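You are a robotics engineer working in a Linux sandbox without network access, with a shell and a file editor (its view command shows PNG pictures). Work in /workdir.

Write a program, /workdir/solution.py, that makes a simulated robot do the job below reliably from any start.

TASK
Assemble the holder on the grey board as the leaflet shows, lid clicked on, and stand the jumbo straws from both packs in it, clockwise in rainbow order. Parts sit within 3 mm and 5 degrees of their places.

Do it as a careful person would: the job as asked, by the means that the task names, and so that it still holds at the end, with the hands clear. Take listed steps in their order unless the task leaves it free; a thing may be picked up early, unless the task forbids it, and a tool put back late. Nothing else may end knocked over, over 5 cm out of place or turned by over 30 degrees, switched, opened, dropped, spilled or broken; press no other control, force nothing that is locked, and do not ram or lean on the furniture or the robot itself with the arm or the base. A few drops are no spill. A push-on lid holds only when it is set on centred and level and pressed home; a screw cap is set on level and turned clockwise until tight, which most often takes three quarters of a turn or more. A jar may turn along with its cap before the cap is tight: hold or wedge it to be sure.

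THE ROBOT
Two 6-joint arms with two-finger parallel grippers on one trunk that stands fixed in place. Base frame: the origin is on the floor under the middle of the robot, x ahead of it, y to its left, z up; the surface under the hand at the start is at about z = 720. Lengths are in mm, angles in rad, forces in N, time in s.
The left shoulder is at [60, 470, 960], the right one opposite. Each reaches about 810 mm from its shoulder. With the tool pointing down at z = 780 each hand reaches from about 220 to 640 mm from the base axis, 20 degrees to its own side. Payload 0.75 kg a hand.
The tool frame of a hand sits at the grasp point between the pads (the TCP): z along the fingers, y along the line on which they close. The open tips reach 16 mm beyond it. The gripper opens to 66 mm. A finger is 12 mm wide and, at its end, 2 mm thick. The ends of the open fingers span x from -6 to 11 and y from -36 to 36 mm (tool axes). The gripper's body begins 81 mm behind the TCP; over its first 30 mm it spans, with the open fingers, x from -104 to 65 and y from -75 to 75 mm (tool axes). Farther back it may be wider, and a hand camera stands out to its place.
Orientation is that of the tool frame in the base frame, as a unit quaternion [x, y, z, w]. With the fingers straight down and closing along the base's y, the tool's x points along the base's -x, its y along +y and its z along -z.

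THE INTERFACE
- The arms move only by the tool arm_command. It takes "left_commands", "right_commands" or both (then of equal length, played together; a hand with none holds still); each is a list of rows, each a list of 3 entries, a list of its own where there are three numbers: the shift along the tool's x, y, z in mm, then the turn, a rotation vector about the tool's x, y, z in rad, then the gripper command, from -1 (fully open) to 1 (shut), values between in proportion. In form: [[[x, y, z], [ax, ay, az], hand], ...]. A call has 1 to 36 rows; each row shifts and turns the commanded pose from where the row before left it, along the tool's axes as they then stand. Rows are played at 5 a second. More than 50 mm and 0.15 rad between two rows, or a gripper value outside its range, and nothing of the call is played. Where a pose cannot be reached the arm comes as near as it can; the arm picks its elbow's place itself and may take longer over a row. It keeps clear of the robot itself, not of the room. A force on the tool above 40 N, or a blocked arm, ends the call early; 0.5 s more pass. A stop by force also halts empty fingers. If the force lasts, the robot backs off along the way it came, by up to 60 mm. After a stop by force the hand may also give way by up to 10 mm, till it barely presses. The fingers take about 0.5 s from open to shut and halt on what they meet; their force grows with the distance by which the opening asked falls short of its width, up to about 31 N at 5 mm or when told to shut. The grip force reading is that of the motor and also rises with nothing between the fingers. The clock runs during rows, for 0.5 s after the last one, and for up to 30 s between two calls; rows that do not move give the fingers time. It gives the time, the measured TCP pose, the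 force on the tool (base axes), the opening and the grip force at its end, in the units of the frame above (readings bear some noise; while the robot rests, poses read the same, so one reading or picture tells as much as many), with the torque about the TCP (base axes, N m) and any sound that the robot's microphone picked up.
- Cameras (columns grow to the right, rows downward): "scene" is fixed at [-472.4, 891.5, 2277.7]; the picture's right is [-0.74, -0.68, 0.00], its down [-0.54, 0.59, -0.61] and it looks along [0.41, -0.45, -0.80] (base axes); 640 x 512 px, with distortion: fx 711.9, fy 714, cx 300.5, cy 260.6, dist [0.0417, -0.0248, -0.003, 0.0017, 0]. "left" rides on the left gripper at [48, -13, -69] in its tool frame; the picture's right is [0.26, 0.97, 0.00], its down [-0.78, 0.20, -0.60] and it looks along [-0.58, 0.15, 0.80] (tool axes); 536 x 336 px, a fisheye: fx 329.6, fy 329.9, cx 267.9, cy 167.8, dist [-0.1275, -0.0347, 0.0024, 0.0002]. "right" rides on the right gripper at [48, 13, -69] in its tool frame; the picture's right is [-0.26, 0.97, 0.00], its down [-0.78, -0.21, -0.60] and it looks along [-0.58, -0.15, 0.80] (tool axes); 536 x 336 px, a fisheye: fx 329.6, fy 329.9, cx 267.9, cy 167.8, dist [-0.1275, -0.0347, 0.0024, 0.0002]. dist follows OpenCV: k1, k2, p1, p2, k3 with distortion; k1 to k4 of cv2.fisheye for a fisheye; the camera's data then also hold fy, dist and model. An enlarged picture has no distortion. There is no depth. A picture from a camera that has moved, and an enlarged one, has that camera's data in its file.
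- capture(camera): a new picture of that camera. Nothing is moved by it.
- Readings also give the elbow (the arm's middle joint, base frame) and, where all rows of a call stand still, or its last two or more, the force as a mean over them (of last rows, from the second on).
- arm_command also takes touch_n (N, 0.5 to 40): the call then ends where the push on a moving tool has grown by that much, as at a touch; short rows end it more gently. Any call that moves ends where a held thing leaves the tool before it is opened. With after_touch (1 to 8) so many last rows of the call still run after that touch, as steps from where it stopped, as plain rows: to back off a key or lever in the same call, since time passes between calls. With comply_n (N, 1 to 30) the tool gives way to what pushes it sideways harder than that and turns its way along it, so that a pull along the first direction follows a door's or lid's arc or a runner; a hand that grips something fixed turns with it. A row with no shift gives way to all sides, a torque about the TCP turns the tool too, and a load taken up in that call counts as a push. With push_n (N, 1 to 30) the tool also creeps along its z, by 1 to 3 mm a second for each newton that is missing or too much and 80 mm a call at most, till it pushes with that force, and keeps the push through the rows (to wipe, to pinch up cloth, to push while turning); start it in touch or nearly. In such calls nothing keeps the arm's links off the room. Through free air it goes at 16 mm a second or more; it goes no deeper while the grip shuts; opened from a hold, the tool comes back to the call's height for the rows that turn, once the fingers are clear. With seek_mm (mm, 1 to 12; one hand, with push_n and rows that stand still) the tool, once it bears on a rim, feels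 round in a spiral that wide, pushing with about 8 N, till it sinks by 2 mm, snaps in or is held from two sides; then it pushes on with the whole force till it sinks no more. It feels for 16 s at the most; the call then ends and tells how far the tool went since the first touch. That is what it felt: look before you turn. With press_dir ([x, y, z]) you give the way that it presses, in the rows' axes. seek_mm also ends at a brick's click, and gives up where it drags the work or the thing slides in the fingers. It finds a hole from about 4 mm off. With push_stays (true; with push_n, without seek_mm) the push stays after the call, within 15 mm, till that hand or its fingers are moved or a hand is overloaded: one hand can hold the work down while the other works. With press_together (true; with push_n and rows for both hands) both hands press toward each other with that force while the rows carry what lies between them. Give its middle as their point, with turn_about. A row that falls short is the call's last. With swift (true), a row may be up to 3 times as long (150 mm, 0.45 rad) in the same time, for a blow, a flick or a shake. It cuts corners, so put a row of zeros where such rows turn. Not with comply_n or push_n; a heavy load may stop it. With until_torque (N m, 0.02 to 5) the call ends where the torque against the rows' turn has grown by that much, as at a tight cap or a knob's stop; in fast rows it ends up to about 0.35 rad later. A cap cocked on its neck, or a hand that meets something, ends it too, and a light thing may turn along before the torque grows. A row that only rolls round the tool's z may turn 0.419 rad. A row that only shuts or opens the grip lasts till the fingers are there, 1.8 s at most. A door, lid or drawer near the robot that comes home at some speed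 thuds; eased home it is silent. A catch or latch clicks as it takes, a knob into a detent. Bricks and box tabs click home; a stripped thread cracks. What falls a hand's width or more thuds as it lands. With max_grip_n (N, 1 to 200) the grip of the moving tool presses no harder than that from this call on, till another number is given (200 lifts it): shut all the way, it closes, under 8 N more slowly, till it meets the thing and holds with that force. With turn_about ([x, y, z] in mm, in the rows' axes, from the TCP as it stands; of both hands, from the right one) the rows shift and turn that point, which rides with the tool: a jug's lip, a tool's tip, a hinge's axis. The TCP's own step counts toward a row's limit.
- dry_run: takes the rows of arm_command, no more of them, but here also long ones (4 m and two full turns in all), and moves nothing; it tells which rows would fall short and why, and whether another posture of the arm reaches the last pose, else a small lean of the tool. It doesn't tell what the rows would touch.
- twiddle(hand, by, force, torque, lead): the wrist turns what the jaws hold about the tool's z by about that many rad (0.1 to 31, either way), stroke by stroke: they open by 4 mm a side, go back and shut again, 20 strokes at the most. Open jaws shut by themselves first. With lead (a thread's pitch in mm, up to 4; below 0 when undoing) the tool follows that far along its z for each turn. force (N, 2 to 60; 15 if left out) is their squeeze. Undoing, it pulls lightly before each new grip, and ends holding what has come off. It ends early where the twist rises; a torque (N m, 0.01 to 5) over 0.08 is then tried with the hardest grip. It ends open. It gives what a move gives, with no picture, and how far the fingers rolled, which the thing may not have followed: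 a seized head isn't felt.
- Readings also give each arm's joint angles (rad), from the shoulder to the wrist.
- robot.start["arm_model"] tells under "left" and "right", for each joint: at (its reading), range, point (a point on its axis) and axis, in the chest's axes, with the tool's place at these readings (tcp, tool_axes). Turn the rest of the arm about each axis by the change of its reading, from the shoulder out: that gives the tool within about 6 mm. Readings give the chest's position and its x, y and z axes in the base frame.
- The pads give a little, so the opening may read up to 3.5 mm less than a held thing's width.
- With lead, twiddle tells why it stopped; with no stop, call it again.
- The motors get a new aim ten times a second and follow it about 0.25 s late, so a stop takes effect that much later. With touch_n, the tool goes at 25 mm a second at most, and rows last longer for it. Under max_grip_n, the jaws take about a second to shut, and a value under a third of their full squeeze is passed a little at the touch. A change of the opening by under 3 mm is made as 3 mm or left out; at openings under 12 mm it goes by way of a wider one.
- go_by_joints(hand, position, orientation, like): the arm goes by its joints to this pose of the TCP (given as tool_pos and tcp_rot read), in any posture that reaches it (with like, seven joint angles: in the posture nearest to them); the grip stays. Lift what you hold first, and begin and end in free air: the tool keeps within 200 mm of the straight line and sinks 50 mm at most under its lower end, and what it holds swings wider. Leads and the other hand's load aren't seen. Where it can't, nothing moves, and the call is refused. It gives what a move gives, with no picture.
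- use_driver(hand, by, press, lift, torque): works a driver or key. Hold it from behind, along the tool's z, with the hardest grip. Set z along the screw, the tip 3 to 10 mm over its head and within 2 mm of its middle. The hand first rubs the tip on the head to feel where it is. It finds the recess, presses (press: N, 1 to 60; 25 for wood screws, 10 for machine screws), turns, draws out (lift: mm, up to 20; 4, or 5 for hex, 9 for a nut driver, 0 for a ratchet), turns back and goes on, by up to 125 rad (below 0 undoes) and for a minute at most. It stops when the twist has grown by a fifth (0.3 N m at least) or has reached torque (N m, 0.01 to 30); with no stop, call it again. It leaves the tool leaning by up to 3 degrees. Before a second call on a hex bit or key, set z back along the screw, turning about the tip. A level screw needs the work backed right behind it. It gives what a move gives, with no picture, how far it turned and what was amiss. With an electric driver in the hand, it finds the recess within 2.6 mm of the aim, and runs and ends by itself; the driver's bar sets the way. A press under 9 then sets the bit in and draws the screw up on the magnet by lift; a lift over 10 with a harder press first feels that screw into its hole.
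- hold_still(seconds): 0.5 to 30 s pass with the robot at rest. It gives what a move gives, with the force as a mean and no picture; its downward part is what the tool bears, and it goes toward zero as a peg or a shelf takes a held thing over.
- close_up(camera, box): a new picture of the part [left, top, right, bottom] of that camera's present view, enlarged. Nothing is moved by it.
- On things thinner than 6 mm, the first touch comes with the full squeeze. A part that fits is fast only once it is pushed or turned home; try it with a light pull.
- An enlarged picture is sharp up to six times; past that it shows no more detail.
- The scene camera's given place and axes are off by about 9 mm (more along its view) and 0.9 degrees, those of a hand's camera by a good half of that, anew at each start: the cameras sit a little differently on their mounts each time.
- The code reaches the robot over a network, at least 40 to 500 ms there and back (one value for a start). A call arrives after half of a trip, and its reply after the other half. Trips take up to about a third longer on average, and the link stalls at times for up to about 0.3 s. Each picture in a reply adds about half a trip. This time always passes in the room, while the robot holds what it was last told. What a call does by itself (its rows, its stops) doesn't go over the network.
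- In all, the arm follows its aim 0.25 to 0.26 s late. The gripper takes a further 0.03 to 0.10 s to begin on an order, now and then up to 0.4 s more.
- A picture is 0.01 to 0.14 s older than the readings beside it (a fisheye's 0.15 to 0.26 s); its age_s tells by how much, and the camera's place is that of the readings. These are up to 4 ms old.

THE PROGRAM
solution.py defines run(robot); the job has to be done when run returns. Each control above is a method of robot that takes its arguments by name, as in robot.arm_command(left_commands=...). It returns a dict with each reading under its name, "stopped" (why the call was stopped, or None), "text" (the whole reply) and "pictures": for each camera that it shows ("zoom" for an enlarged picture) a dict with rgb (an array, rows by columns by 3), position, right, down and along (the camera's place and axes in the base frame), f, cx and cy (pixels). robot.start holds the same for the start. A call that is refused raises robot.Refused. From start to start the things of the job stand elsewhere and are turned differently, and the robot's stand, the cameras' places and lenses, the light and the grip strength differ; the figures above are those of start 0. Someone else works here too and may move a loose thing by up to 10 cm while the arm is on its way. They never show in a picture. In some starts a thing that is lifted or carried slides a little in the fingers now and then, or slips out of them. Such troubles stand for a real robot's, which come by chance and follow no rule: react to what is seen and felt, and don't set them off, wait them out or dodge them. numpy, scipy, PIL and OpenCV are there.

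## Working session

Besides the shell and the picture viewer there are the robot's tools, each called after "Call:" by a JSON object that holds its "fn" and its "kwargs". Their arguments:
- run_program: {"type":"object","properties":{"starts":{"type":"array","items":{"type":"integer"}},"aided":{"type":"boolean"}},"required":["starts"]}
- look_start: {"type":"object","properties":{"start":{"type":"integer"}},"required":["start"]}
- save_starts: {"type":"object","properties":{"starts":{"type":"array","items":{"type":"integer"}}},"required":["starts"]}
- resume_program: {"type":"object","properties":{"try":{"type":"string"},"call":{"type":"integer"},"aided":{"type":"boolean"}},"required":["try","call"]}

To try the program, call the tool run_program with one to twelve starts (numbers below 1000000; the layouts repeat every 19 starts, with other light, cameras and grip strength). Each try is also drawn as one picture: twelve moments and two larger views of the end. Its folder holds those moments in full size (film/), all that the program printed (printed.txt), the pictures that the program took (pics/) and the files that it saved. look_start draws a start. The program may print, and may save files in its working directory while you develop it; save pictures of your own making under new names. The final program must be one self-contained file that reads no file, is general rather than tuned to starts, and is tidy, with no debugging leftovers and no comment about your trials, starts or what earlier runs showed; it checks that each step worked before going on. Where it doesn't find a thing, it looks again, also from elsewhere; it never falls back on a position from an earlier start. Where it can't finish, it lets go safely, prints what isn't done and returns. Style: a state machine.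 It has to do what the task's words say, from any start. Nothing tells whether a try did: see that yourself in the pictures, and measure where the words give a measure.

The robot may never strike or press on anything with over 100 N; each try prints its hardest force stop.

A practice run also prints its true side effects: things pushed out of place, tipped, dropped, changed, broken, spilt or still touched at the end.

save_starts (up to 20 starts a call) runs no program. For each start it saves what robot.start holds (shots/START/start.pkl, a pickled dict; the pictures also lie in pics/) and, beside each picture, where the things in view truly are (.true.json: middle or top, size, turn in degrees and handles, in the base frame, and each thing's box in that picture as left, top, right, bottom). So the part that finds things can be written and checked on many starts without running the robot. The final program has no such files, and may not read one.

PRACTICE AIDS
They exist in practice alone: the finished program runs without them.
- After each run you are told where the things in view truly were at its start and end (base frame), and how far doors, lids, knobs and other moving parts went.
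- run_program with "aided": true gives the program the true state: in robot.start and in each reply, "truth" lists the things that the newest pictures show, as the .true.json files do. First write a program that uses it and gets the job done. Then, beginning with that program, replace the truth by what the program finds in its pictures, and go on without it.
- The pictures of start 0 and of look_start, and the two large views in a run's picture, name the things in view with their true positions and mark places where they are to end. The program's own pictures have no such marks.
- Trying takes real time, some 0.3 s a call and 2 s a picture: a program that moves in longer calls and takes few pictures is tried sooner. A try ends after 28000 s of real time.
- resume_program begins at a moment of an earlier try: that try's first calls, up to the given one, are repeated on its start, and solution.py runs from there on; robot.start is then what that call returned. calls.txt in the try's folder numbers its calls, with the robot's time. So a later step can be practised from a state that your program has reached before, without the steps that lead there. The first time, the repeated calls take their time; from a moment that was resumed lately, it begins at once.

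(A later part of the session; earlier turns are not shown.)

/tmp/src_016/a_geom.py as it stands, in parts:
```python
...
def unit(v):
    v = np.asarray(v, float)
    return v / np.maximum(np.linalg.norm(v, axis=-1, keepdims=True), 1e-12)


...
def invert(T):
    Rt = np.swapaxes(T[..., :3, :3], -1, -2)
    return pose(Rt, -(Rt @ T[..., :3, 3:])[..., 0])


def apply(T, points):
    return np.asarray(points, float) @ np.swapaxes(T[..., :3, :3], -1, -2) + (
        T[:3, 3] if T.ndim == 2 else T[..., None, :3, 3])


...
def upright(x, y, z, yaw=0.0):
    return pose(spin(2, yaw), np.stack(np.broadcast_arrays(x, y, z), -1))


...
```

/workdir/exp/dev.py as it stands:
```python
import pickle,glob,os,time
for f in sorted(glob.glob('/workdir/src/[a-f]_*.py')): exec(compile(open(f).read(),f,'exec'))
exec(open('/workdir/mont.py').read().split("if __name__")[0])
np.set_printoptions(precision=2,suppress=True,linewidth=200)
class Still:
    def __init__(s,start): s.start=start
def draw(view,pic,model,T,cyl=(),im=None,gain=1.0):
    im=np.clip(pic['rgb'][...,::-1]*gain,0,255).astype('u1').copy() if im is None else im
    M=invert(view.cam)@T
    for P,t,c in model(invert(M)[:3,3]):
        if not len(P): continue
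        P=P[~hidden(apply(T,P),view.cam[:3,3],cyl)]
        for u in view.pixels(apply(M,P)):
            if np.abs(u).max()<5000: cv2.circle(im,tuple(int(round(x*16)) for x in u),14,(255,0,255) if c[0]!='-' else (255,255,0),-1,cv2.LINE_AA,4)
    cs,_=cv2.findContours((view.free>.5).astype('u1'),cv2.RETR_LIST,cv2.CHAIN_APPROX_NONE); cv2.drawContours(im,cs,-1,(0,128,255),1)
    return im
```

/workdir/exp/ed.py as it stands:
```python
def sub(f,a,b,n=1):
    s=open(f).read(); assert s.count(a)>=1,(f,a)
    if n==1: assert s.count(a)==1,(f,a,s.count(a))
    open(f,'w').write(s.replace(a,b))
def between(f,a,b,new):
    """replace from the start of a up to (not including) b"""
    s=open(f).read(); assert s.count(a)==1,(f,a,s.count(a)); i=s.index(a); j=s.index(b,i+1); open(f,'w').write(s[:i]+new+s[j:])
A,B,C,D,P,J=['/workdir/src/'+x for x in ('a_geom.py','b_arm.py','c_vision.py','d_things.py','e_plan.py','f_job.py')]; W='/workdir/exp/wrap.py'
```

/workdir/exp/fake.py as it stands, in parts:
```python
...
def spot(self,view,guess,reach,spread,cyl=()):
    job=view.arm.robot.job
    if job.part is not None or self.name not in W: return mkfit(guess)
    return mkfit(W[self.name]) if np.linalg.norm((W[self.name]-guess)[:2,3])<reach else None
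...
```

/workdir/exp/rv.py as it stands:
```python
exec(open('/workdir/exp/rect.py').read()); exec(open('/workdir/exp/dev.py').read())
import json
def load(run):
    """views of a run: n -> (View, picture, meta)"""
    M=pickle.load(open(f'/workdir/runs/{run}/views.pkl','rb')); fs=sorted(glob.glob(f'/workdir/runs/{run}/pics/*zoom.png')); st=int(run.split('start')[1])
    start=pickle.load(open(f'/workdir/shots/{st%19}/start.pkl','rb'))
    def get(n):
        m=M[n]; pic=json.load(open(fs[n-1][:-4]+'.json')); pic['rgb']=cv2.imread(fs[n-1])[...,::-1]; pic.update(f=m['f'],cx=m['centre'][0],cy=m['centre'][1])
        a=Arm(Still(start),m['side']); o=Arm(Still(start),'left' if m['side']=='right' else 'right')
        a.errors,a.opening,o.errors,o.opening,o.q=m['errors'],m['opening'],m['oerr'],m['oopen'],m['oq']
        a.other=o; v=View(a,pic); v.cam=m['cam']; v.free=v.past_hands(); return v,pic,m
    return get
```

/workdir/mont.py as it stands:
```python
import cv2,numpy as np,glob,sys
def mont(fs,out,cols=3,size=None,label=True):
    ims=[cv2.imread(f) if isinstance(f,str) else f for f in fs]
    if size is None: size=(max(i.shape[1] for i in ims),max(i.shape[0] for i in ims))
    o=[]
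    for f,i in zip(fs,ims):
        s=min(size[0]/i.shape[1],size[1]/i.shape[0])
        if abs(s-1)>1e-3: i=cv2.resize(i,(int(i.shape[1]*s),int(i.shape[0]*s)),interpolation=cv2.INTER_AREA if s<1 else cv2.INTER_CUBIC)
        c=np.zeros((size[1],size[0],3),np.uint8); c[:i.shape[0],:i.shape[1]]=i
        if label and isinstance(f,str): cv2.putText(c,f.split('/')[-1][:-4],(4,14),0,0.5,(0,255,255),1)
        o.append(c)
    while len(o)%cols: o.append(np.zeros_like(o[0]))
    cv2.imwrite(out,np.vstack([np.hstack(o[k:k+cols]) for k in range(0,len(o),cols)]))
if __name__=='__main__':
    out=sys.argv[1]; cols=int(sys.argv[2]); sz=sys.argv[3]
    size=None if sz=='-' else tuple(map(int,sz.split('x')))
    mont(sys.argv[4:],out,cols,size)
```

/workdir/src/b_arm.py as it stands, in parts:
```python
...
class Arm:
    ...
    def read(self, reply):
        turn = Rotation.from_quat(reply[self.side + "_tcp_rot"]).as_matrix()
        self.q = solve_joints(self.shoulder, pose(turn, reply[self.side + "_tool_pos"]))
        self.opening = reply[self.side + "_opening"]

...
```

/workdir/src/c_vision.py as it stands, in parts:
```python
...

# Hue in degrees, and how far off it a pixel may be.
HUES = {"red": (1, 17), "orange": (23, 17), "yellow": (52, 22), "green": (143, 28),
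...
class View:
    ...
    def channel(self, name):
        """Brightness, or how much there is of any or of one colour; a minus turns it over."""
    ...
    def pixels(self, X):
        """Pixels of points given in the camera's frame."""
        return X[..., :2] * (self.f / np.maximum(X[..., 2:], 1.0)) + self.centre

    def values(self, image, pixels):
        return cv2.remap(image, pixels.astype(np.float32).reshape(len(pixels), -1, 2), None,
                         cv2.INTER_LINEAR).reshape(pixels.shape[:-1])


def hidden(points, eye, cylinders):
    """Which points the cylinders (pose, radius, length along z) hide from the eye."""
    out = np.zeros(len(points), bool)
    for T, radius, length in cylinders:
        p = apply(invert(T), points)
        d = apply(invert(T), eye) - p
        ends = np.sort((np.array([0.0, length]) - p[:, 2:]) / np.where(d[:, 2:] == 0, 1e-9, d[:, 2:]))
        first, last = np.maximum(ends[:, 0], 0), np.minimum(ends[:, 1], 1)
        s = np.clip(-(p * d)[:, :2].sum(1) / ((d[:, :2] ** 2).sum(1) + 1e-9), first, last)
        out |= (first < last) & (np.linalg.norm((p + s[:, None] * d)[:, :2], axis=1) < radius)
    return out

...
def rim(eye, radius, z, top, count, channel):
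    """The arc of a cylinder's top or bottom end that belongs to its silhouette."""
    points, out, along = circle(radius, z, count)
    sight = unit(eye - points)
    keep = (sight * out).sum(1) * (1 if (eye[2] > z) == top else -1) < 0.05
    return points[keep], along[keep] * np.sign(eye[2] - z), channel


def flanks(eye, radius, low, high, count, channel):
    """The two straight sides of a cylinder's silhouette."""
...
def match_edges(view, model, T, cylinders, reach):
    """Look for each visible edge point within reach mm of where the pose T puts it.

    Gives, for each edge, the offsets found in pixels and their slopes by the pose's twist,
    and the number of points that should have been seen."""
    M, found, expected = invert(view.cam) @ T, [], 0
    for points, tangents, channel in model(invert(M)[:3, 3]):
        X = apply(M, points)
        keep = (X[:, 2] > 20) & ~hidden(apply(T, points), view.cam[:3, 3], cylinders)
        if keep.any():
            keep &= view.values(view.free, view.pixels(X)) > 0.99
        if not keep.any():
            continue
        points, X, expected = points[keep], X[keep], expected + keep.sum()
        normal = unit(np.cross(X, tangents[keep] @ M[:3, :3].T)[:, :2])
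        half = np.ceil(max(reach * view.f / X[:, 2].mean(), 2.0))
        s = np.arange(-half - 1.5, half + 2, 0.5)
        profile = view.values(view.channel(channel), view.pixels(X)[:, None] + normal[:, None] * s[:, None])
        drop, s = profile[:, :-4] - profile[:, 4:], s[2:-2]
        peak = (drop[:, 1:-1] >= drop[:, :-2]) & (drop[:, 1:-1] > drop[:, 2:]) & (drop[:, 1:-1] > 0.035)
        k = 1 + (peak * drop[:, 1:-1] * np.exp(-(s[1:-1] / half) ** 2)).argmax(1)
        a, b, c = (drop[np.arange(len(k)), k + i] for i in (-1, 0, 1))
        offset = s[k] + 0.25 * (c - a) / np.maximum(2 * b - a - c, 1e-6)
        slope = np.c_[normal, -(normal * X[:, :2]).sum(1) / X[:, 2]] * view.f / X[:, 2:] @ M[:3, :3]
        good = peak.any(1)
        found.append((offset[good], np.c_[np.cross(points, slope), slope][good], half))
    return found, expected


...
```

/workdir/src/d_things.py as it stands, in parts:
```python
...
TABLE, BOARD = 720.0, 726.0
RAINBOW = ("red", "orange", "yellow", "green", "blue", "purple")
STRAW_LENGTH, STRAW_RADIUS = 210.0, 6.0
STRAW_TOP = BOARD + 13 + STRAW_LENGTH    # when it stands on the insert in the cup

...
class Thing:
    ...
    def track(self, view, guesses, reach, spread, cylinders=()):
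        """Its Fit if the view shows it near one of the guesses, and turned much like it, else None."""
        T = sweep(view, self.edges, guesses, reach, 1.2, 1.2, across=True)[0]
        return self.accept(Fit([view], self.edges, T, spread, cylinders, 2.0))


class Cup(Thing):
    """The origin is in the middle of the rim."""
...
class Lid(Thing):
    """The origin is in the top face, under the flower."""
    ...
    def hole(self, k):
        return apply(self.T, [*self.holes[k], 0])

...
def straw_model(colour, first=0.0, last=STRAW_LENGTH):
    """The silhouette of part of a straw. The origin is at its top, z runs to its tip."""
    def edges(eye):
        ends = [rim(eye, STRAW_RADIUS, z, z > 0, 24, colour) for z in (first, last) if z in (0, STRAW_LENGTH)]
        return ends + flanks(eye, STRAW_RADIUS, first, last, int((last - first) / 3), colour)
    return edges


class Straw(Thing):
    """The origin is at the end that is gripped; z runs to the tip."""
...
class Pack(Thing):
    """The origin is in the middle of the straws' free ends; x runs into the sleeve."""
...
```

View /tmp/m.jpg

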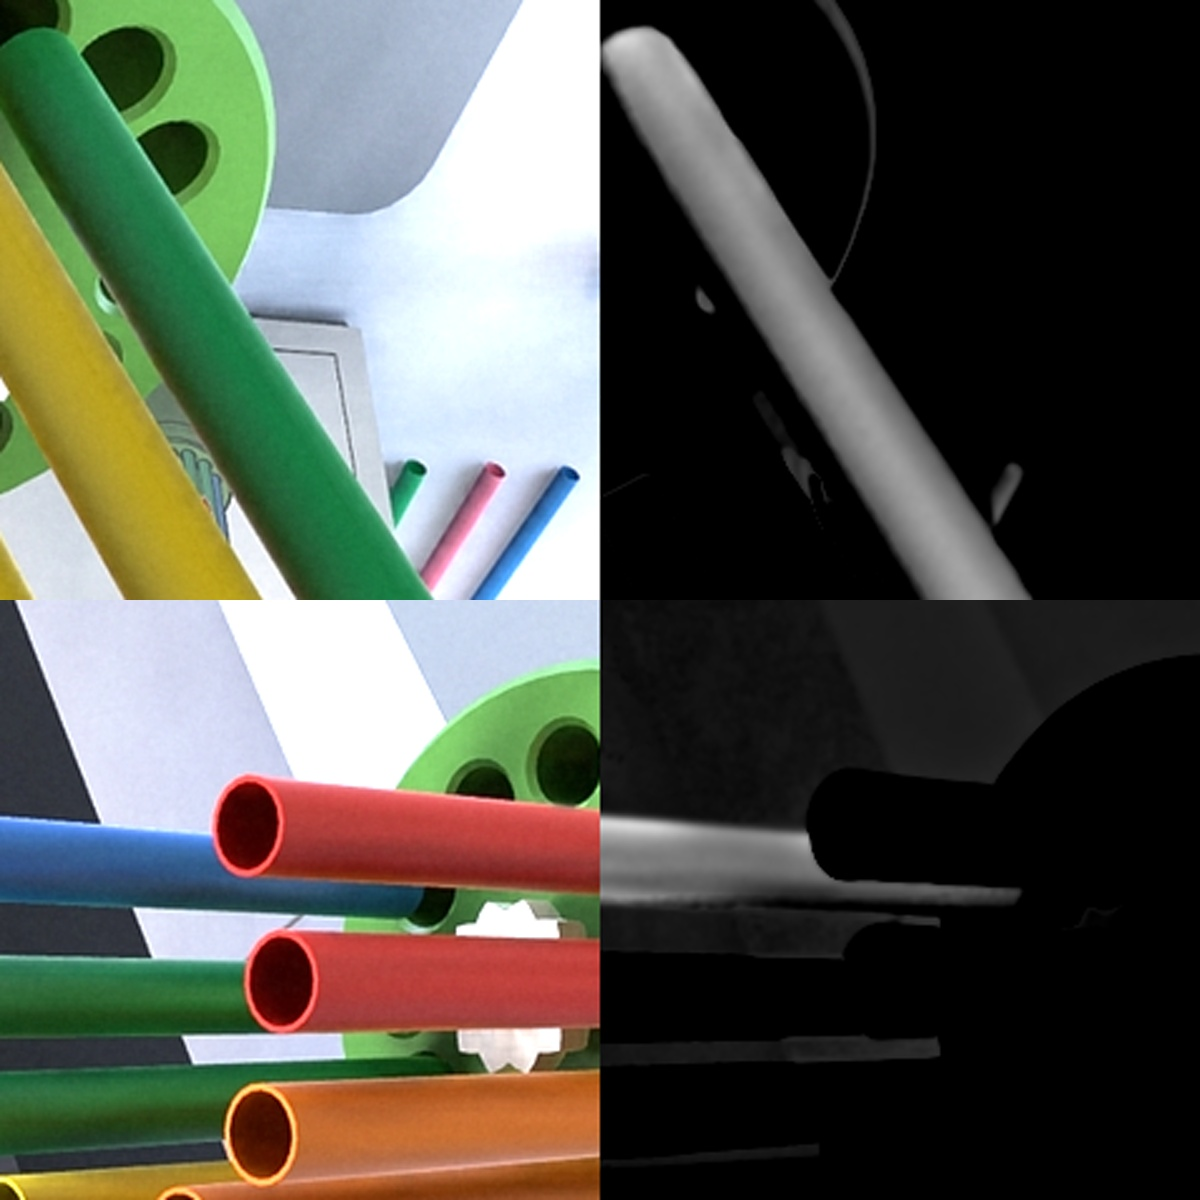

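```bash
cd /workdir && cp -r src /tmp/src_018 && cat > /tmp/e.py <<'E'
exec(open('/workdir/exp/ed.py').read())
sub(C,'''        profile = view.values(view.channel(channel), view.pixels(X)[:, None] + normal[:, None] * s[:, None])
        drop, s = profile[:, :-4] - profile[:, 4:], s[2:-2]
''','''        across = view.pixels(X)[:, None] + normal[:, None] * s[:, None]
        drop, s = view.drops(channel, across, normal * view.f / X[:, 2:]), s[2:-2]
''')
sub(C,'''        return cv2.remap(image, pixels.astype(np.float32).reshape(len(pixels), -1, 2), None,
                         cv2.INTER_LINEAR).reshape(pixels.shape[:-1])
''','''        return cv2.remap(image, pixels.astype(np.float32).reshape(len(pixels), -1, 2), None,
                         cv2.INTER_LINEAR).reshape(pixels.shape[:-1] + image.shape[2:])

    def drops(self, channel, across, millimetre):
        """How steeply a channel falls along rows of pixels that run outward across an edge.

        A glossy straw's flank mirrors its neighbours, so there any step of colour counts
        if the straw's own colour lies a little farther in."""
        profile = self.values(self.channel(channel), across)
        if channel not in RAINBOW or OLD:
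            return profile[:, :-4] - profile[:, 4:]
        rgb = self.values(self.rgb, across)
        core = self.values(self.channel(channel), across[:, 2:-2] - 3 * millimetre[:, None])
        return np.linalg.norm(rgb[:, :-4] - rgb[:, 4:], axis=2) * np.clip((core - profile[:, 4:]) / 0.3, 0, 1)
''')
sub(D,'''RAINBOW = ("red", "orange", "yellow", "green", "blue", "purple")
''','')
sub(C,'''# Hue in degrees, and how''','''RAINBOW = ("red", "orange", "yellow", "green", "blue", "purple")
OLD = False
# Hue in degrees, and how''')
E
python /tmp/e.py && cat > exp/sv.py <<'E'
"""replay straw-in-hand views: yields (run,n,view,lid,meta,lidfit)"""
exec(open('/workdir/exp/rv.py').read())
def straw_views(run):
    g=load(run); M=pickle.load(open(f'/workdir/runs/{run}/views.pkl','rb'))
    for n,m in M.items():
        t=m.get('tracks',[])
        if len(t)==2 and t[0][0]=='lid' and 'straw' in t[1][0]:
            v,pic,m=g(n); _,guesses,reach,spread,cyl=t[0]
            lid=Lid(); lid.T=guesses[0]; lid.height=846; lid.on_cup=True
            holes=[k for k in range(12) if any(np.linalg.norm(c[0][:2,3]-lid.hole(k)[:2])<4 and abs(c[0][2,3]-846)<4 for c in t[1][4])]
            if holes:
                k0=[k for k in holes if (k+1)%12 not in holes][0]
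                lid.straws={(k0-i)%12:RAINBOW[i//2] for i in range(len(holes))}
            yield n,v,pic,lid,t
E
cat > /tmp/t1.py <<'E'
exec(open('/workdir/exp/sv.py').read())
R=[]
for run in ('018_start0','018_start1','018_start3','018_start7'):
  for n,v,pic,lid,t in straw_views(run):
    col=t[1][0].split()[0]; cam=v.cam; row=[]
    for OLD in (True,False):
        v.cam=cam; lid.accept=lambda f:f
        f=lid.track(v,*t[0][1:]); v.cam=lid.T@invert(f.T)@cam
        s=Straw(col,Pack('p')); s.accept=lambda f:f
        g=s.track(v,*t[1][1:])
        found,_=match_edges(v,straw_model(col,40),g.T,t[1][4],1.5)
        ppm=v.f/np.linalg.norm(apply(g.T,[0,0,150])-v.cam[:3,3])
        fl=[o/ppm for o,_,_ in found[-2:]]
        row+=[f.share,g.share,np.median(fl[0])+np.median(fl[-1]) if all(map(len,fl)) else np.nan,np.std(np.concatenate([o-np.median(o) for o in fl]))]
    R.append([RAINBOW.index(col),len(t[1][1])>1]+row)
R=np.array(R)
for c in range(6):
  for al in (1,0):
    r=R[(R[:,0]==c)&(R[:,1]==al)]
    print(RAINBOW[c][:3],'align' if al else 'last ',len(r),'old lid %.2f/%.2f str %.2f/%.2f width %.2f+-%.2f sd %.2f'%(r[:,2].mean(),r[:,2].min(),r[:,3].mean(),r[:,3].min(),np.nanmean(r[:,4]),np.nanstd(r[:,4]),np.nanmean(r[:,5])),
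      '| new lid %.2f/%.2f str %.2f/%.2f width %.2f+-%.2f sd %.2f'%(r[:,6].mean(),r[:,6].min(),r[:,7].mean(),r[:,7].min(),np.nanmean(r[:,8]),np.nanstd(r[:,8]),np.nanmean(r[:,9])))
E
time python /tmp/t1.py 2>&1 | tail -14
```

```text
numpy/_core/_methods.py:214: RuntimeWarning: invalid value encountered in scalar divide
  ret = ret.dtype.type(ret / rcount)
red align 22 old lid 0.54/0.01 str 0.55/0.00 width -0.31+-0.47 sd 0.36 | new lid 0.54/0.00 str 0.54/0.00 width -0.27+-0.42 sd 0.28
red last  11 old lid 0.53/0.05 str 0.47/0.00 width -0.41+-0.20 sd 0.22 | new lid 0.53/0.05 str 0.53/0.00 width -0.37+-0.15 sd 0.28
ora align 16 old lid 0.47/0.02 str 0.51/0.00 width -0.60+-0.60 sd 0.33 | new lid 0.50/0.02 str 0.50/0.00 width 0.01+-0.59 sd 0.34
ora last  8 old lid 0.45/0.06 str 0.45/0.00 width -0.12+-0.41 sd 0.35 | new lid 0.47/0.07 str 0.49/0.00 width -0.17+-0.42 sd 0.36
yel align 18 old lid 0.40/0.00 str 0.50/0.00 width -0.11+-0.75 sd 0.23 | new lid 0.45/0.00 str 0.48/0.00 width -0.01+-0.65 sd 0.40
yel last  9 old lid 0.35/0.03 str 0.45/0.00 width -0.41+-0.42 sd 0.14 | new lid 0.45/0.01 str 0.45/0.00 width -0.21+-0.39 sd 0.09
gre align 36 old lid 0.48/0.01 str 0.51/0.00 width -0.24+-0.53 sd 0.42 | new lid 0.54/0.00 str 0.55/0.00 width -0.17+-0.51 sd 0.32
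gre last  15 old lid 0.44/0.03 str 0.42/0.00 width -0.46+-0.88 sd 0.32 | new lid 0.50/0.02 str 0.50/0.00 width -0.06+-0.21 sd 0.25
blu align 26 old lid 0.60/0.00 str 0.67/0.00 width -0.15+-0.68 sd 0.32 | new lid 0.67/0.00 str 0.70/0.00 width 0.20+-0.54 sd 0.27
blu last  13 old lid 0.51/0.02 str 0.50/0.01 width -0.57+-0.27 sd 0.47 | new lid 0.60/0.03 str 0.69/0.00 width -0.13+-0.50 sd 0.36
pur align 42 old lid 0.04/0.00 str 0.11/0.00 width -0.30+-0.99 sd 0.56 | new lid 0.04/0.00 str 0.10/0.00 width 0.08+-0.81 sd 0.66
pur last  21 old lid 0.05/0.00 str 0.01/0.00 width -0.60+-1.42 sd 0.46 | new lid 0.05/0.00 str 0.01/0.00 width -0.35+-0.00 sd 0.31
real	1m18.225s
user	1m16.942s
sys	0m0.930s
```

```bash
cd /workdir; for s in 0 1 3 7; do ls runs/018_start$s/pics/*zoom.png | wc -l; ls runs/018_start$s/o*.jpg | wc -l; ls runs/018_start$s/pics/*zoom.png | sed -n '1,2p;$p'; done; cat runs/018_start1/pics/$(ls runs/018_start1/pics | grep zoom.json | head -1) | head -c 500; grep -n "OLD" src/*.py
```

```text
157
157
runs/018_start0/pics/010_zoom.png
runs/018_start0/pics/014_zoom.png
runs/018_start0/pics/988_zoom.png
171
171
runs/018_start1/pics/010_zoom.png
runs/018_start1/pics/014_zoom.png
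runs/018_start1/pics/995_zoom.png
172
172
runs/018_start3/pics/010_zoom.png
runs/018_start3/pics/014_zoom.png
runs/018_start3/pics/997_zoom.png
103
103
runs/018_start7/pics/010_zoom.png
runs/018_start7/pics/014_zoom.png
runs/018_start7/pics/633_zoom.png
{"position": [279.8, 167.4, 1204.3], "right": [-0.6789, 0.701, -0.2188], "down": [0.6922, 0.7102, 0.128], "along": [0.245, -0.0645, -0.9673], "f": 504.8, "cx": 267.4, "cy": 272.2, "age_s": 0.219}src/c_vision.py:8:OLD = False
src/c_vision.py:69:        if channel not in RAINBOW or OLD:
```

```bash
cd /workdir && sed -i "s#fs=sorted(glob.glob(f'/workdir/runs/{run}/pics/\*zoom.png'))#fs=sorted(glob.glob(f'/workdir/runs/{run}/pics/*zoom.png'),key=lambda f:int(os.path.basename(f).split('_')[0]))#" exp/rv.py && OMP_NUM_THREADS=1 python -W ignore /tmp/t1.py 2>&1 | tail -12
```

```text
red align 22 old lid 0.93/0.79 str 0.99/0.92 width -0.32+-0.18 sd 0.19 | new lid 0.95/0.79 str 0.97/0.89 width -0.34+-0.17 sd 0.22
red last  11 old lid 0.93/0.87 str 0.85/0.70 width -0.39+-0.19 sd 0.24 | new lid 0.94/0.87 str 0.96/0.89 width -0.34+-0.16 sd 0.18
ora align 16 old lid 0.90/0.73 str 0.96/0.84 width -0.25+-0.20 sd 0.19 | new lid 0.95/0.84 str 0.96/0.91 width -0.13+-0.25 sd 0.21
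ora last  8 old lid 0.86/0.73 str 0.84/0.65 width -0.40+-0.37 sd 0.20 | new lid 0.89/0.79 str 0.97/0.92 width 0.02+-0.25 sd 0.15
yel align 18 old lid 0.87/0.68 str 0.99/0.94 width -0.04+-0.16 sd 0.14 | new lid 0.96/0.88 str 0.98/0.85 width 0.02+-0.19 sd 0.18
yel last  9 old lid 0.79/0.66 str 0.94/0.71 width 0.03+-0.54 sd 0.21 | new lid 0.93/0.88 str 0.95/0.79 width 0.10+-0.56 sd 0.19
gre align 36 old lid 0.83/0.65 str 0.91/0.58 width -0.23+-0.29 sd 0.30 | new lid 0.92/0.84 str 0.96/0.75 width -0.18+-0.30 sd 0.22
gre last  15 old lid 0.75/0.66 str 0.77/0.49 width -0.54+-0.50 sd 0.25 | new lid 0.85/0.67 str 0.94/0.87 width -0.06+-0.22 sd 0.25
blu align 26 old lid 0.85/0.76 str 0.95/0.77 width -0.22+-0.60 sd 0.20 | new lid 0.94/0.83 str 0.98/0.75 width 0.02+-0.42 sd 0.18
blu last  13 old lid 0.72/0.64 str 0.76/0.52 width -0.42+-0.32 sd 0.30 | new lid 0.86/0.71 str 0.98/0.91 width 0.01+-0.29 sd 0.17
pur align 42 old lid 0.85/0.71 str 0.99/0.93 width -0.13+-0.23 sd 0.15 | new lid 0.93/0.82 str 0.99/0.94 width -0.24+-0.13 sd 0.18
pur last  21 old lid 0.80/0.68 str 0.90/0.28 width -0.19+-0.27 sd 0.16 | new lid 0.86/0.74 str 0.97/0.72 width -0.26+-0.04 sd 0.21
```

```bash
cd /workdir && sed -i '/^OLD = False$/d; s/ or OLD:/:/' src/c_vision.py && grep -B9 -A1 "SETBACK the cup is no" runs/018_start1/log.txt | cut -c1-150 | head -30; grep -h "track cup\| cup: " runs/018_start*/log.txt | awk '{for(i=1;i<=NF;i++) if($i=="share") printf "%s/%s ", $(i+1), $(i+3)} END{print ""}' | cut -c1-1200; grep -h "insert off\|\]   lid \[" runs/018_start*/log.txt; grep -h -B3 "press.*snap" runs/018_start*/log.txt | grep press | cut -c1-100
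```

```text
[170]   settle True in 0: [ 0.8 -1.6  1. ] -> [ 0.8 -1.6  1. ]
[172] == carry lid t=259
[174] == align lid t=262
[177]   v43 right track cup: ok share 0.86 n 92 at [466.7  64.4 830.8] off [-0.1  0.1 -0.  -1.1 -0.2 -0.2] 0.0s
[177]   v43 right track lid: BAD share 0.55 n 77 at [433.3  94.4 888.8] off [ 0.3 -0.1 -0.1  0.9  0.1  2. ] 0.1s
[181]   v44 right track cup: ok share 0.91 n 105 at [465.5  63.7 830.6] off [ 0.1 -0.  -0.   1.2 -0.6 -0.4] 0.0s
[181]   v44 right track lid: ok share 0.63 n 87 at [432.6  95.7 887.6] off [-0.3 -0.   0.8 -0.5 -1.1  1.4] 0.1s
[186]   v45 right track cup: BAD share 0.48 n 25 at [464.3  61.5 830.6] off [ 0.1  0.   0.   2.5  0.1 -0.4] 0.0s
[189]   v46 right cup: ok share 0.78 n 50 at [460.1  62.9 835.7] off [ 0.5  0.1 -0.   3.6 -4.2  4.7]
[189]   SETBACK the cup is no longer where it was
[189] == recover lid t=293
[190] == choose lid t=294
[190] == carry lid t=294
[191] == align lid t=294
[194]   v47 right track cup: ok share 0.77 n 56 at [458.5  63.4 834.9] off [ 0.2 -0.3  0.   0.4 -1.6  3.9] 0.0s
[194]   v47 right track lid: BAD share 0.51 n 71 at [432.8  97.2 884.5] off [ 1.1  0.6  0.5 -1.   2.9 -3. ] 0.1s
[198]   v48 right track cup: BAD share 0.73 n 97 at [465.6  64.3 830.5] off [ 0.1  0.   0.  -4.6  5.5 -0.5] 0.0s
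[201]   v49 right cup: ok share 0.79 n 92 at [466.2  63.6 831.1] off [ 0.1  0.1  0.  -4.2  6.4  0.1]
[201]   SETBACK the cup is no longer where it was
[201] == recover lid t=310
0.81/117 0.95/156 0.78/110 0.92/149 0.94/169 0.90/140 0.87/135 0.80/115 0.83/94 0.78/112 0.78/141 0.93/133 0.69/74 0.85/122 0.95/74 0.86/124 0.87/123 0.92/134 0.92/134 0.91/132 0.99/141 0.99/152 1.00/143 0.93/102 0.90/113 0.79/131 0.80/144 0.86/92 0.91/105 0.48/25 0.78/50 0.77/56 0.73/97 0.79/92 0.76/89 0.99/71 0.69/84 0.90/82 0.83/40 0.99/153 1.00/164 0.81/114 1.00/141 0.99/154 1.00/145 0.86/127 0.87/128 0.82/93 0.80/114 0.74/133 0.87/139 0.85/153 0.92/90 0.77/110 0.98/79 0.89/128 0.90/131 0.93/144 1.00/141 0.92/133 0.97/149 1.00/146 0.85/122 0.82/93 0.88/110 0.64/109 0.82/131 0.84/151 0.86/88 0.78/43 
[149]   insert off [-0.7 -0.2 -0.2] 0.20572524295347788
[205]   lid [ 1.8 -2.2 14.8] 0.18529340120960205 True
[153]   insert off [ 0.5  0.3 -0.2] 0.16857403102551083
[246]   lid [ 0.5  0.4 15.8] 0.06961112144174743 True
[160]   insert off [-0.9 -0.9 -1.5] 0.5685592223996976
[210]   lid [-0.2 -0.6 14.8] 0.07702608875594692 True
[157]   insert off [ 0.8 -0.5 -0.4] 0.3774471447740372
[203]   lid [ 0.5 -2.5 16.6] 0.09052999667637093 True
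[193]   press 6 [ 1.1 -2.8 17.9] [ 1.2 -1.3 11.5] None
[194]   press 9 [ 1.1 -2.9 17.7] [-1.7  2.1 13.5] None
[195]   press 12 [ 0.9 -2.5 16.5] [-1.9  1.5 15.8] snap
[234]   press 15 [ 0.2  0.1 16.9] [-4.9  4.8 17.5] None
[235]   press 18 [ 0.3  0.1 16.8] [-0.8 -0.1 20.3] None
[236]   press 21 [ 0.2  0.  15.9] [ 4.  -3.6 27. ] snap
[198]   press 9 [ 0.4 -0.6 16.4] [-0.7  0.2 14.9] None
[199]   press 12 [ 0.6 -0.8 16.2] [ 1.5 -2.7 19.3] None
[200]   press 15 [ 0.2 -0.  15.2] [-1.1  2.3 20.9] snap
[191]   press 9 [ 0.4 -2.2 16.1] [ 2.2 -1.5 14.1] None
[192]   press 12 [ 0.  -1.3 16. ] [-2.7  2.6 14.1] None
[193]   press 15 [ 0.  -1.7 15.1] [-1.5  1.  14.9] snap
```

```bash
cd /workdir && python mont.py /tmp/m.jpg 3 480x480 runs/018_start1/o04{3,4,5,6,7,8}.jpg
```

```text
(no output)
```

View /tmp/m.jpg

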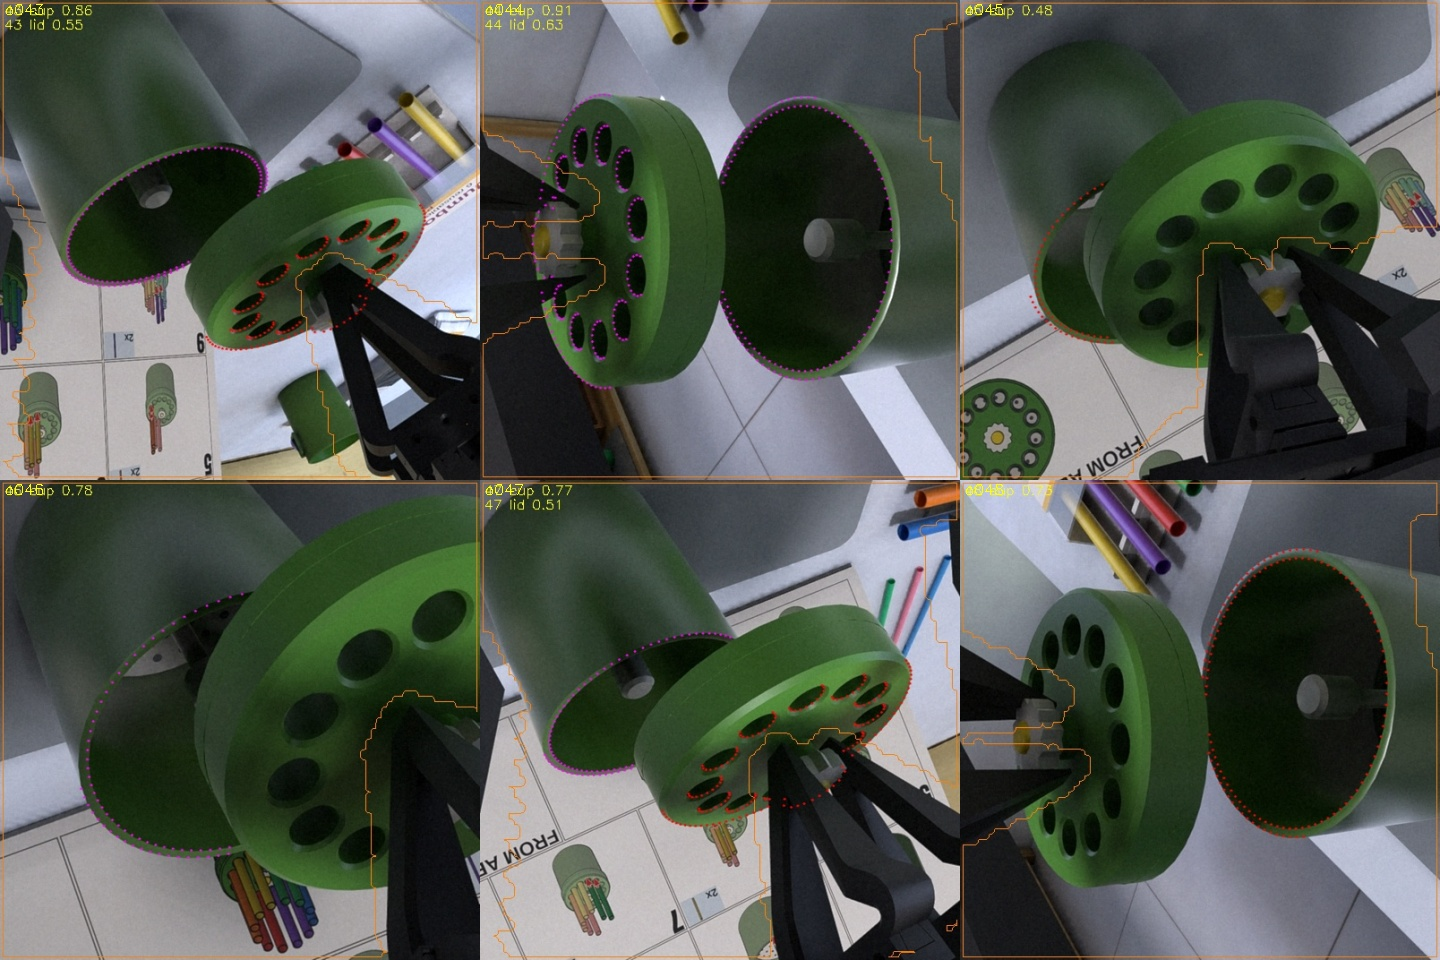

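```bash
cd /workdir && cat > /tmp/e.py <<'E'
exec(open('/workdir/exp/ed.py').read())
between(C,'    def drops(self','\n\ndef hidden','''    def drops(self, channel, across, millimetre):
        """How steeply a channel falls along rows of pixels that run outward across an edge.

        For the channel "step" any change of colour counts. So it does on a glossy straw's flank,
        which mirrors its neighbours, if the straw's own colour lies a little farther in."""
        rgb = self.values(self.rgb, across)
        step = np.linalg.norm(rgb[:, :-4] - rgb[:, 4:], axis=2)
        if channel == "step":
            return step - 0.05
        profile = self.values(self.channel(channel), across)
        if channel not in RAINBOW:
            return profile[:, :-4] - profile[:, 4:]
        core = self.values(self.channel(channel), across[:, 2:-2] - 3 * millimetre[:, None])
        return step * np.clip((core - profile[:, 4:]) / 0.3, 0, 1)
''')
E
python /tmp/e.py; cat > /tmp/t3.py <<'E'
exec(open('/workdir/exp/rv.py').read())
R={}
def rec(key,v,model,T,cyl):
    found,exp=match_edges(v,model,T,cyl,2.5)
    if not found: return
    o=np.concatenate([f[0] for f in found]); ppm=v.f/np.linalg.norm(T[:3,3]-v.cam[:3,3])
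    sl=np.degrees(np.arcsin(unit(v.cam[:3,3]-T[:3,3])[2]))
    if len(o)>5 and sl<65: R.setdefault(key,[]).append((sl,np.median(o)/ppm,len(o)/exp,np.mean(np.abs(o-np.median(o))<1.2)))
for run in ('018_start0','018_start1','018_start3','018_start7'):
    g=load(run); M=pickle.load(open(f'/workdir/runs/{run}/views.pkl','rb'))
    for n,m in M.items():
        for kind in ('spots','tracks'):
          for t in m.get(kind,[])[:1]:
            if t[0] not in('cup','lid') or n<14 or n>75: continue
            v,pic,_=g(n); th=Cup() if t[0]=='cup' else Lid(); G=t[1] if kind=='spots' else t[1][0]
            cyl=t[4]
            f=th.spot(v,*t[1:]) if kind=='spots' else th.track(v,*t[1:])
            if not f or f.share<.8: continue
            T=f.T
            if t[0]=='lid':
                rec('lid flanks',v,lambda e:flanks(e,53.5,-19,-4,8,'step'),T,cyl)
                rec('lid top',v,lambda e:[rim(e,53.5,-2.1,True,90,'step')],T,cyl)
                if T[2,3]<800: rec('lid bottom',v,lambda e:[rim(e,53.5,-21,False,90,'step')],T,cyl); continue
                rec('lid bottom on cup',v,lambda e:[rim(e,53.5,-21,False,90,'step')],T,cyl)
                T=T@upright(0,0,-15); cyl=list(cyl)+[(f.T@upright(0,0,-21),54,21)]
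            w=t[0]
            rec(w+' cup flanks hi',v,lambda e:flanks(e,50,-40,-5,12,'step'),T,cyl)
            rec(w+' cup flanks lo',v,lambda e:flanks(e,50,-95,-60,12,'step'),T,cyl)
            rec(w+' cup bottom',v,lambda e:[rim(e,50,-105,False,90,'step')],T,cyl)
            if w=='cup': rec('cup top',v,lambda e:[rim(e,49.85,-1,True,90,'step')],T,cyl)
for k,r in R.items():
    r=np.array(r)
    for lo,hi in ((0,38),(38,50),(50,65)):
        s=r[(r[:,0]>=lo)&(r[:,0]<hi)]
        if len(s): print(f'{k:22s} {lo}-{hi} n{len(s):3d} off {np.median(s[:,1]):.2f} +-{s[:,1].std():.2f} found {s[:,2].mean():.2f} tight {s[:,3].mean():.2f}')
E
OMP_NUM_THREADS=1 python -W ignore /tmp/t3.py 2>&1 | tail -40
```

```text
lid flanks             38-50 n 24 off -0.36 +-0.17 found 1.00 tight 0.73
lid flanks             50-65 n 40 off -0.38 +-0.19 found 1.00 tight 0.83
lid top                38-50 n 24 off -0.17 +-0.12 found 0.96 tight 0.90
lid top                50-65 n 41 off -0.23 +-0.10 found 0.97 tight 0.95
lid bottom             38-50 n  5 off 0.97 +-0.07 found 1.00 tight 0.65
lid bottom             50-65 n  7 off 0.25 +-0.24 found 1.00 tight 0.47
cup cup flanks hi      0-38 n  5 off -0.73 +-0.16 found 0.96 tight 0.81
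cup cup flanks hi      38-50 n 19 off -0.75 +-0.12 found 0.93 tight 0.72
cup cup flanks hi      50-65 n  5 off -0.75 +-0.18 found 0.95 tight 0.60
cup cup flanks lo      0-38 n  4 off -1.98 +-0.06 found 0.98 tight 0.92
cup cup flanks lo      38-50 n 17 off -1.80 +-0.12 found 0.77 tight 0.86
cup cup flanks lo      50-65 n  5 off -1.71 +-0.10 found 0.90 tight 0.90
cup cup bottom         0-38 n  3 off -1.91 +-0.36 found 0.72 tight 0.53
cup cup bottom         38-50 n  6 off -1.28 +-1.34 found 0.48 tight 0.43
cup cup bottom         50-65 n  4 off -1.50 +-0.23 found 0.38 tight 0.58
cup top                0-38 n  5 off -0.01 +-0.04 found 1.00 tight 0.89
cup top                38-50 n 19 off 0.06 +-0.04 found 1.00 tight 0.90
cup top                50-65 n  5 off 0.06 +-0.04 found 1.00 tight 0.85
lid bottom on cup      38-50 n 19 off 1.05 +-0.41 found 0.99 tight 0.59
lid bottom on cup      50-65 n 33 off 0.67 +-0.42 found 0.97 tight 0.61
lid cup flanks lo      38-50 n 15 off -1.80 +-0.15 found 0.84 tight 0.97
lid cup flanks lo      50-65 n 29 off -1.81 +-0.17 found 0.74 tight 0.89
lid cup bottom         38-50 n 13 off -2.22 +-0.35 found 0.64 tight 0.74
lid cup bottom         50-65 n 26 off -2.31 +-0.61 found 0.61 tight 0.68
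lid cup flanks hi      38-50 n 13 off -0.92 +-0.24 found 1.00 tight 0.59
```

```bash
cd /workdir && cat > /tmp/t4.py <<'E'
exec(open('/workdir/exp/rv.py').read())
ims=[]
for run in ('018_start0','018_start1','018_start3','018_start7'):
    g=load(run); M=pickle.load(open(f'/workdir/runs/{run}/views.pkl','rb'))
    for n,m in M.items():
        t=m.get('tracks',[])
        if len(t)==2 and t[1][0]=='lid':
            v,pic,_=g(n); c=Cup(); c.accept=lambda f:f; f=c.track(v,*t[0][1:]); v.cam=t[0][1][0]@invert(f.T)@v.cam
            l=Lid(); l.accept=lambda f:f; f=l.track(v,*t[1][1:])
            found,_=match_edges(v,l.edges,f.T,t[1][4],1.0)
            ppm=v.f/np.linalg.norm(f.T[:3,3]-v.cam[:3,3]); sl=np.degrees(np.arcsin(unit(v.cam[:3,3]-f.T[:3,3])[2]))
            b,_=match_edges(v,lambda e:[rim(e,53.1,-22,False,90,'step')]+flanks(e,53.1,-19,-4,8,'step'),f.T,t[1][4],2.5)
            print(run[-1],n,'slope %.0f share %.2f exp %d'%(sl,f.share,f.expected),[(len(o),round(float(np.median(o)/ppm),1),round(float(np.mean(np.abs(o-np.median(o))<1.2)),1)) for o,_,_ in found+b if len(o)])
            if len(ims)<4 and f.share<.62:
                im=draw(v,pic,l.edges,f.T,t[1][4],gain=1.7); u=v.pixels(apply(invert(v.cam),f.T[:3,3])).astype(int); r=int(62*ppm)
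                ims.append(cv2.resize(np.pad(im,((300,300),(300,300),(0,0)))[u[1]+300-r:u[1]+300+r,u[0]+300-r:u[0]+300+r],(640,640),interpolation=cv2.INTER_CUBIC))
cv2.imwrite('/tmp/m.jpg',np.hstack(ims[:2]))
E
OMP_NUM_THREADS=1 python -W ignore /tmp/t4.py 2>&1 | tail -30
```

```text
0 44 slope 18 share 0.63 exp 132 [(66, 0.2, 0.8), (35, -0.1, 0.9), (19, 1.8, 0.3), (8, 0.7, 0.6), (8, 0.7, 0.8)]
0 45 slope 36 share 0.69 exp 146 [(80, 0.0, 0.9), (35, 0.1, 0.9), (40, 1.1, 0.9), (8, 0.3, 0.6), (8, 0.1, 0.8)]
1 43 slope 20 share 0.55 exp 140 [(74, -0.1, 0.8), (39, -0.1, 0.6), (42, 1.0, 0.6), (8, -0.7, 0.9), (8, 0.8, 0.6)]
1 44 slope 26 share 0.64 exp 138 [(81, -0.1, 0.8), (32, 0.3, 0.8), (41, 1.2, 0.8), (8, 0.4, 0.8), (8, 0.1, 1.0)]
1 47 slope 19 share 0.53 exp 138 [(75, -0.1, 0.5), (36, 0.1, 0.9), (41, 1.8, 0.9), (8, 1.0, 0.9), (8, 0.7, 0.8)]
1 50 slope 26 share 0.61 exp 135 [(76, -0.1, 0.8), (33, 0.2, 0.7), (40, 1.4, 0.8), (8, 0.8, 1.0), (8, 0.3, 1.0)]
1 51 slope 19 share 0.54 exp 135 [(69, 0.0, 0.6), (35, 0.0, 0.9), (41, 1.6, 0.7), (8, 1.2, 0.9), (8, 0.5, 0.6)]
1 54 slope 39 share 0.81 exp 139 [(103, -0.1, 0.9), (24, -0.1, 1.0), (41, 1.0, 0.8), (8, 0.4, 1.0), (8, -0.0, 0.5)]
3 44 slope 36 share 0.70 exp 137 [(80, -0.2, 0.9), (26, -0.0, 1.0), (41, 1.1, 0.8), (8, 0.2, 0.5), (8, 0.4, 1.0)]
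3 45 slope 18 share 0.35 exp 135 [(54, -0.2, 0.6), (20, 0.2, 0.7), (41, 0.6, 0.4), (8, 0.2, 0.9), (8, 0.1, 0.9)]
3 46 slope 36 share 0.82 exp 148 [(98, -0.0, 0.9), (34, 0.0, 0.9), (40, 1.0, 0.9), (8, 0.2, 0.6), (8, 0.1, 0.8)]
7 44 slope 28 share 0.73 exp 135 [(83, -0.2, 0.9), (25, -0.1, 0.8), (42, 1.2, 0.8), (8, 0.1, 0.9), (8, -1.2, 0.5)]
7 45 slope 39 share 0.90 exp 129 [(102, -0.1, 0.9), (25, -0.1, 1.0), (40, 1.0, 0.9), (8, 0.4, 1.0), (8, -0.3, 0.4)]
```

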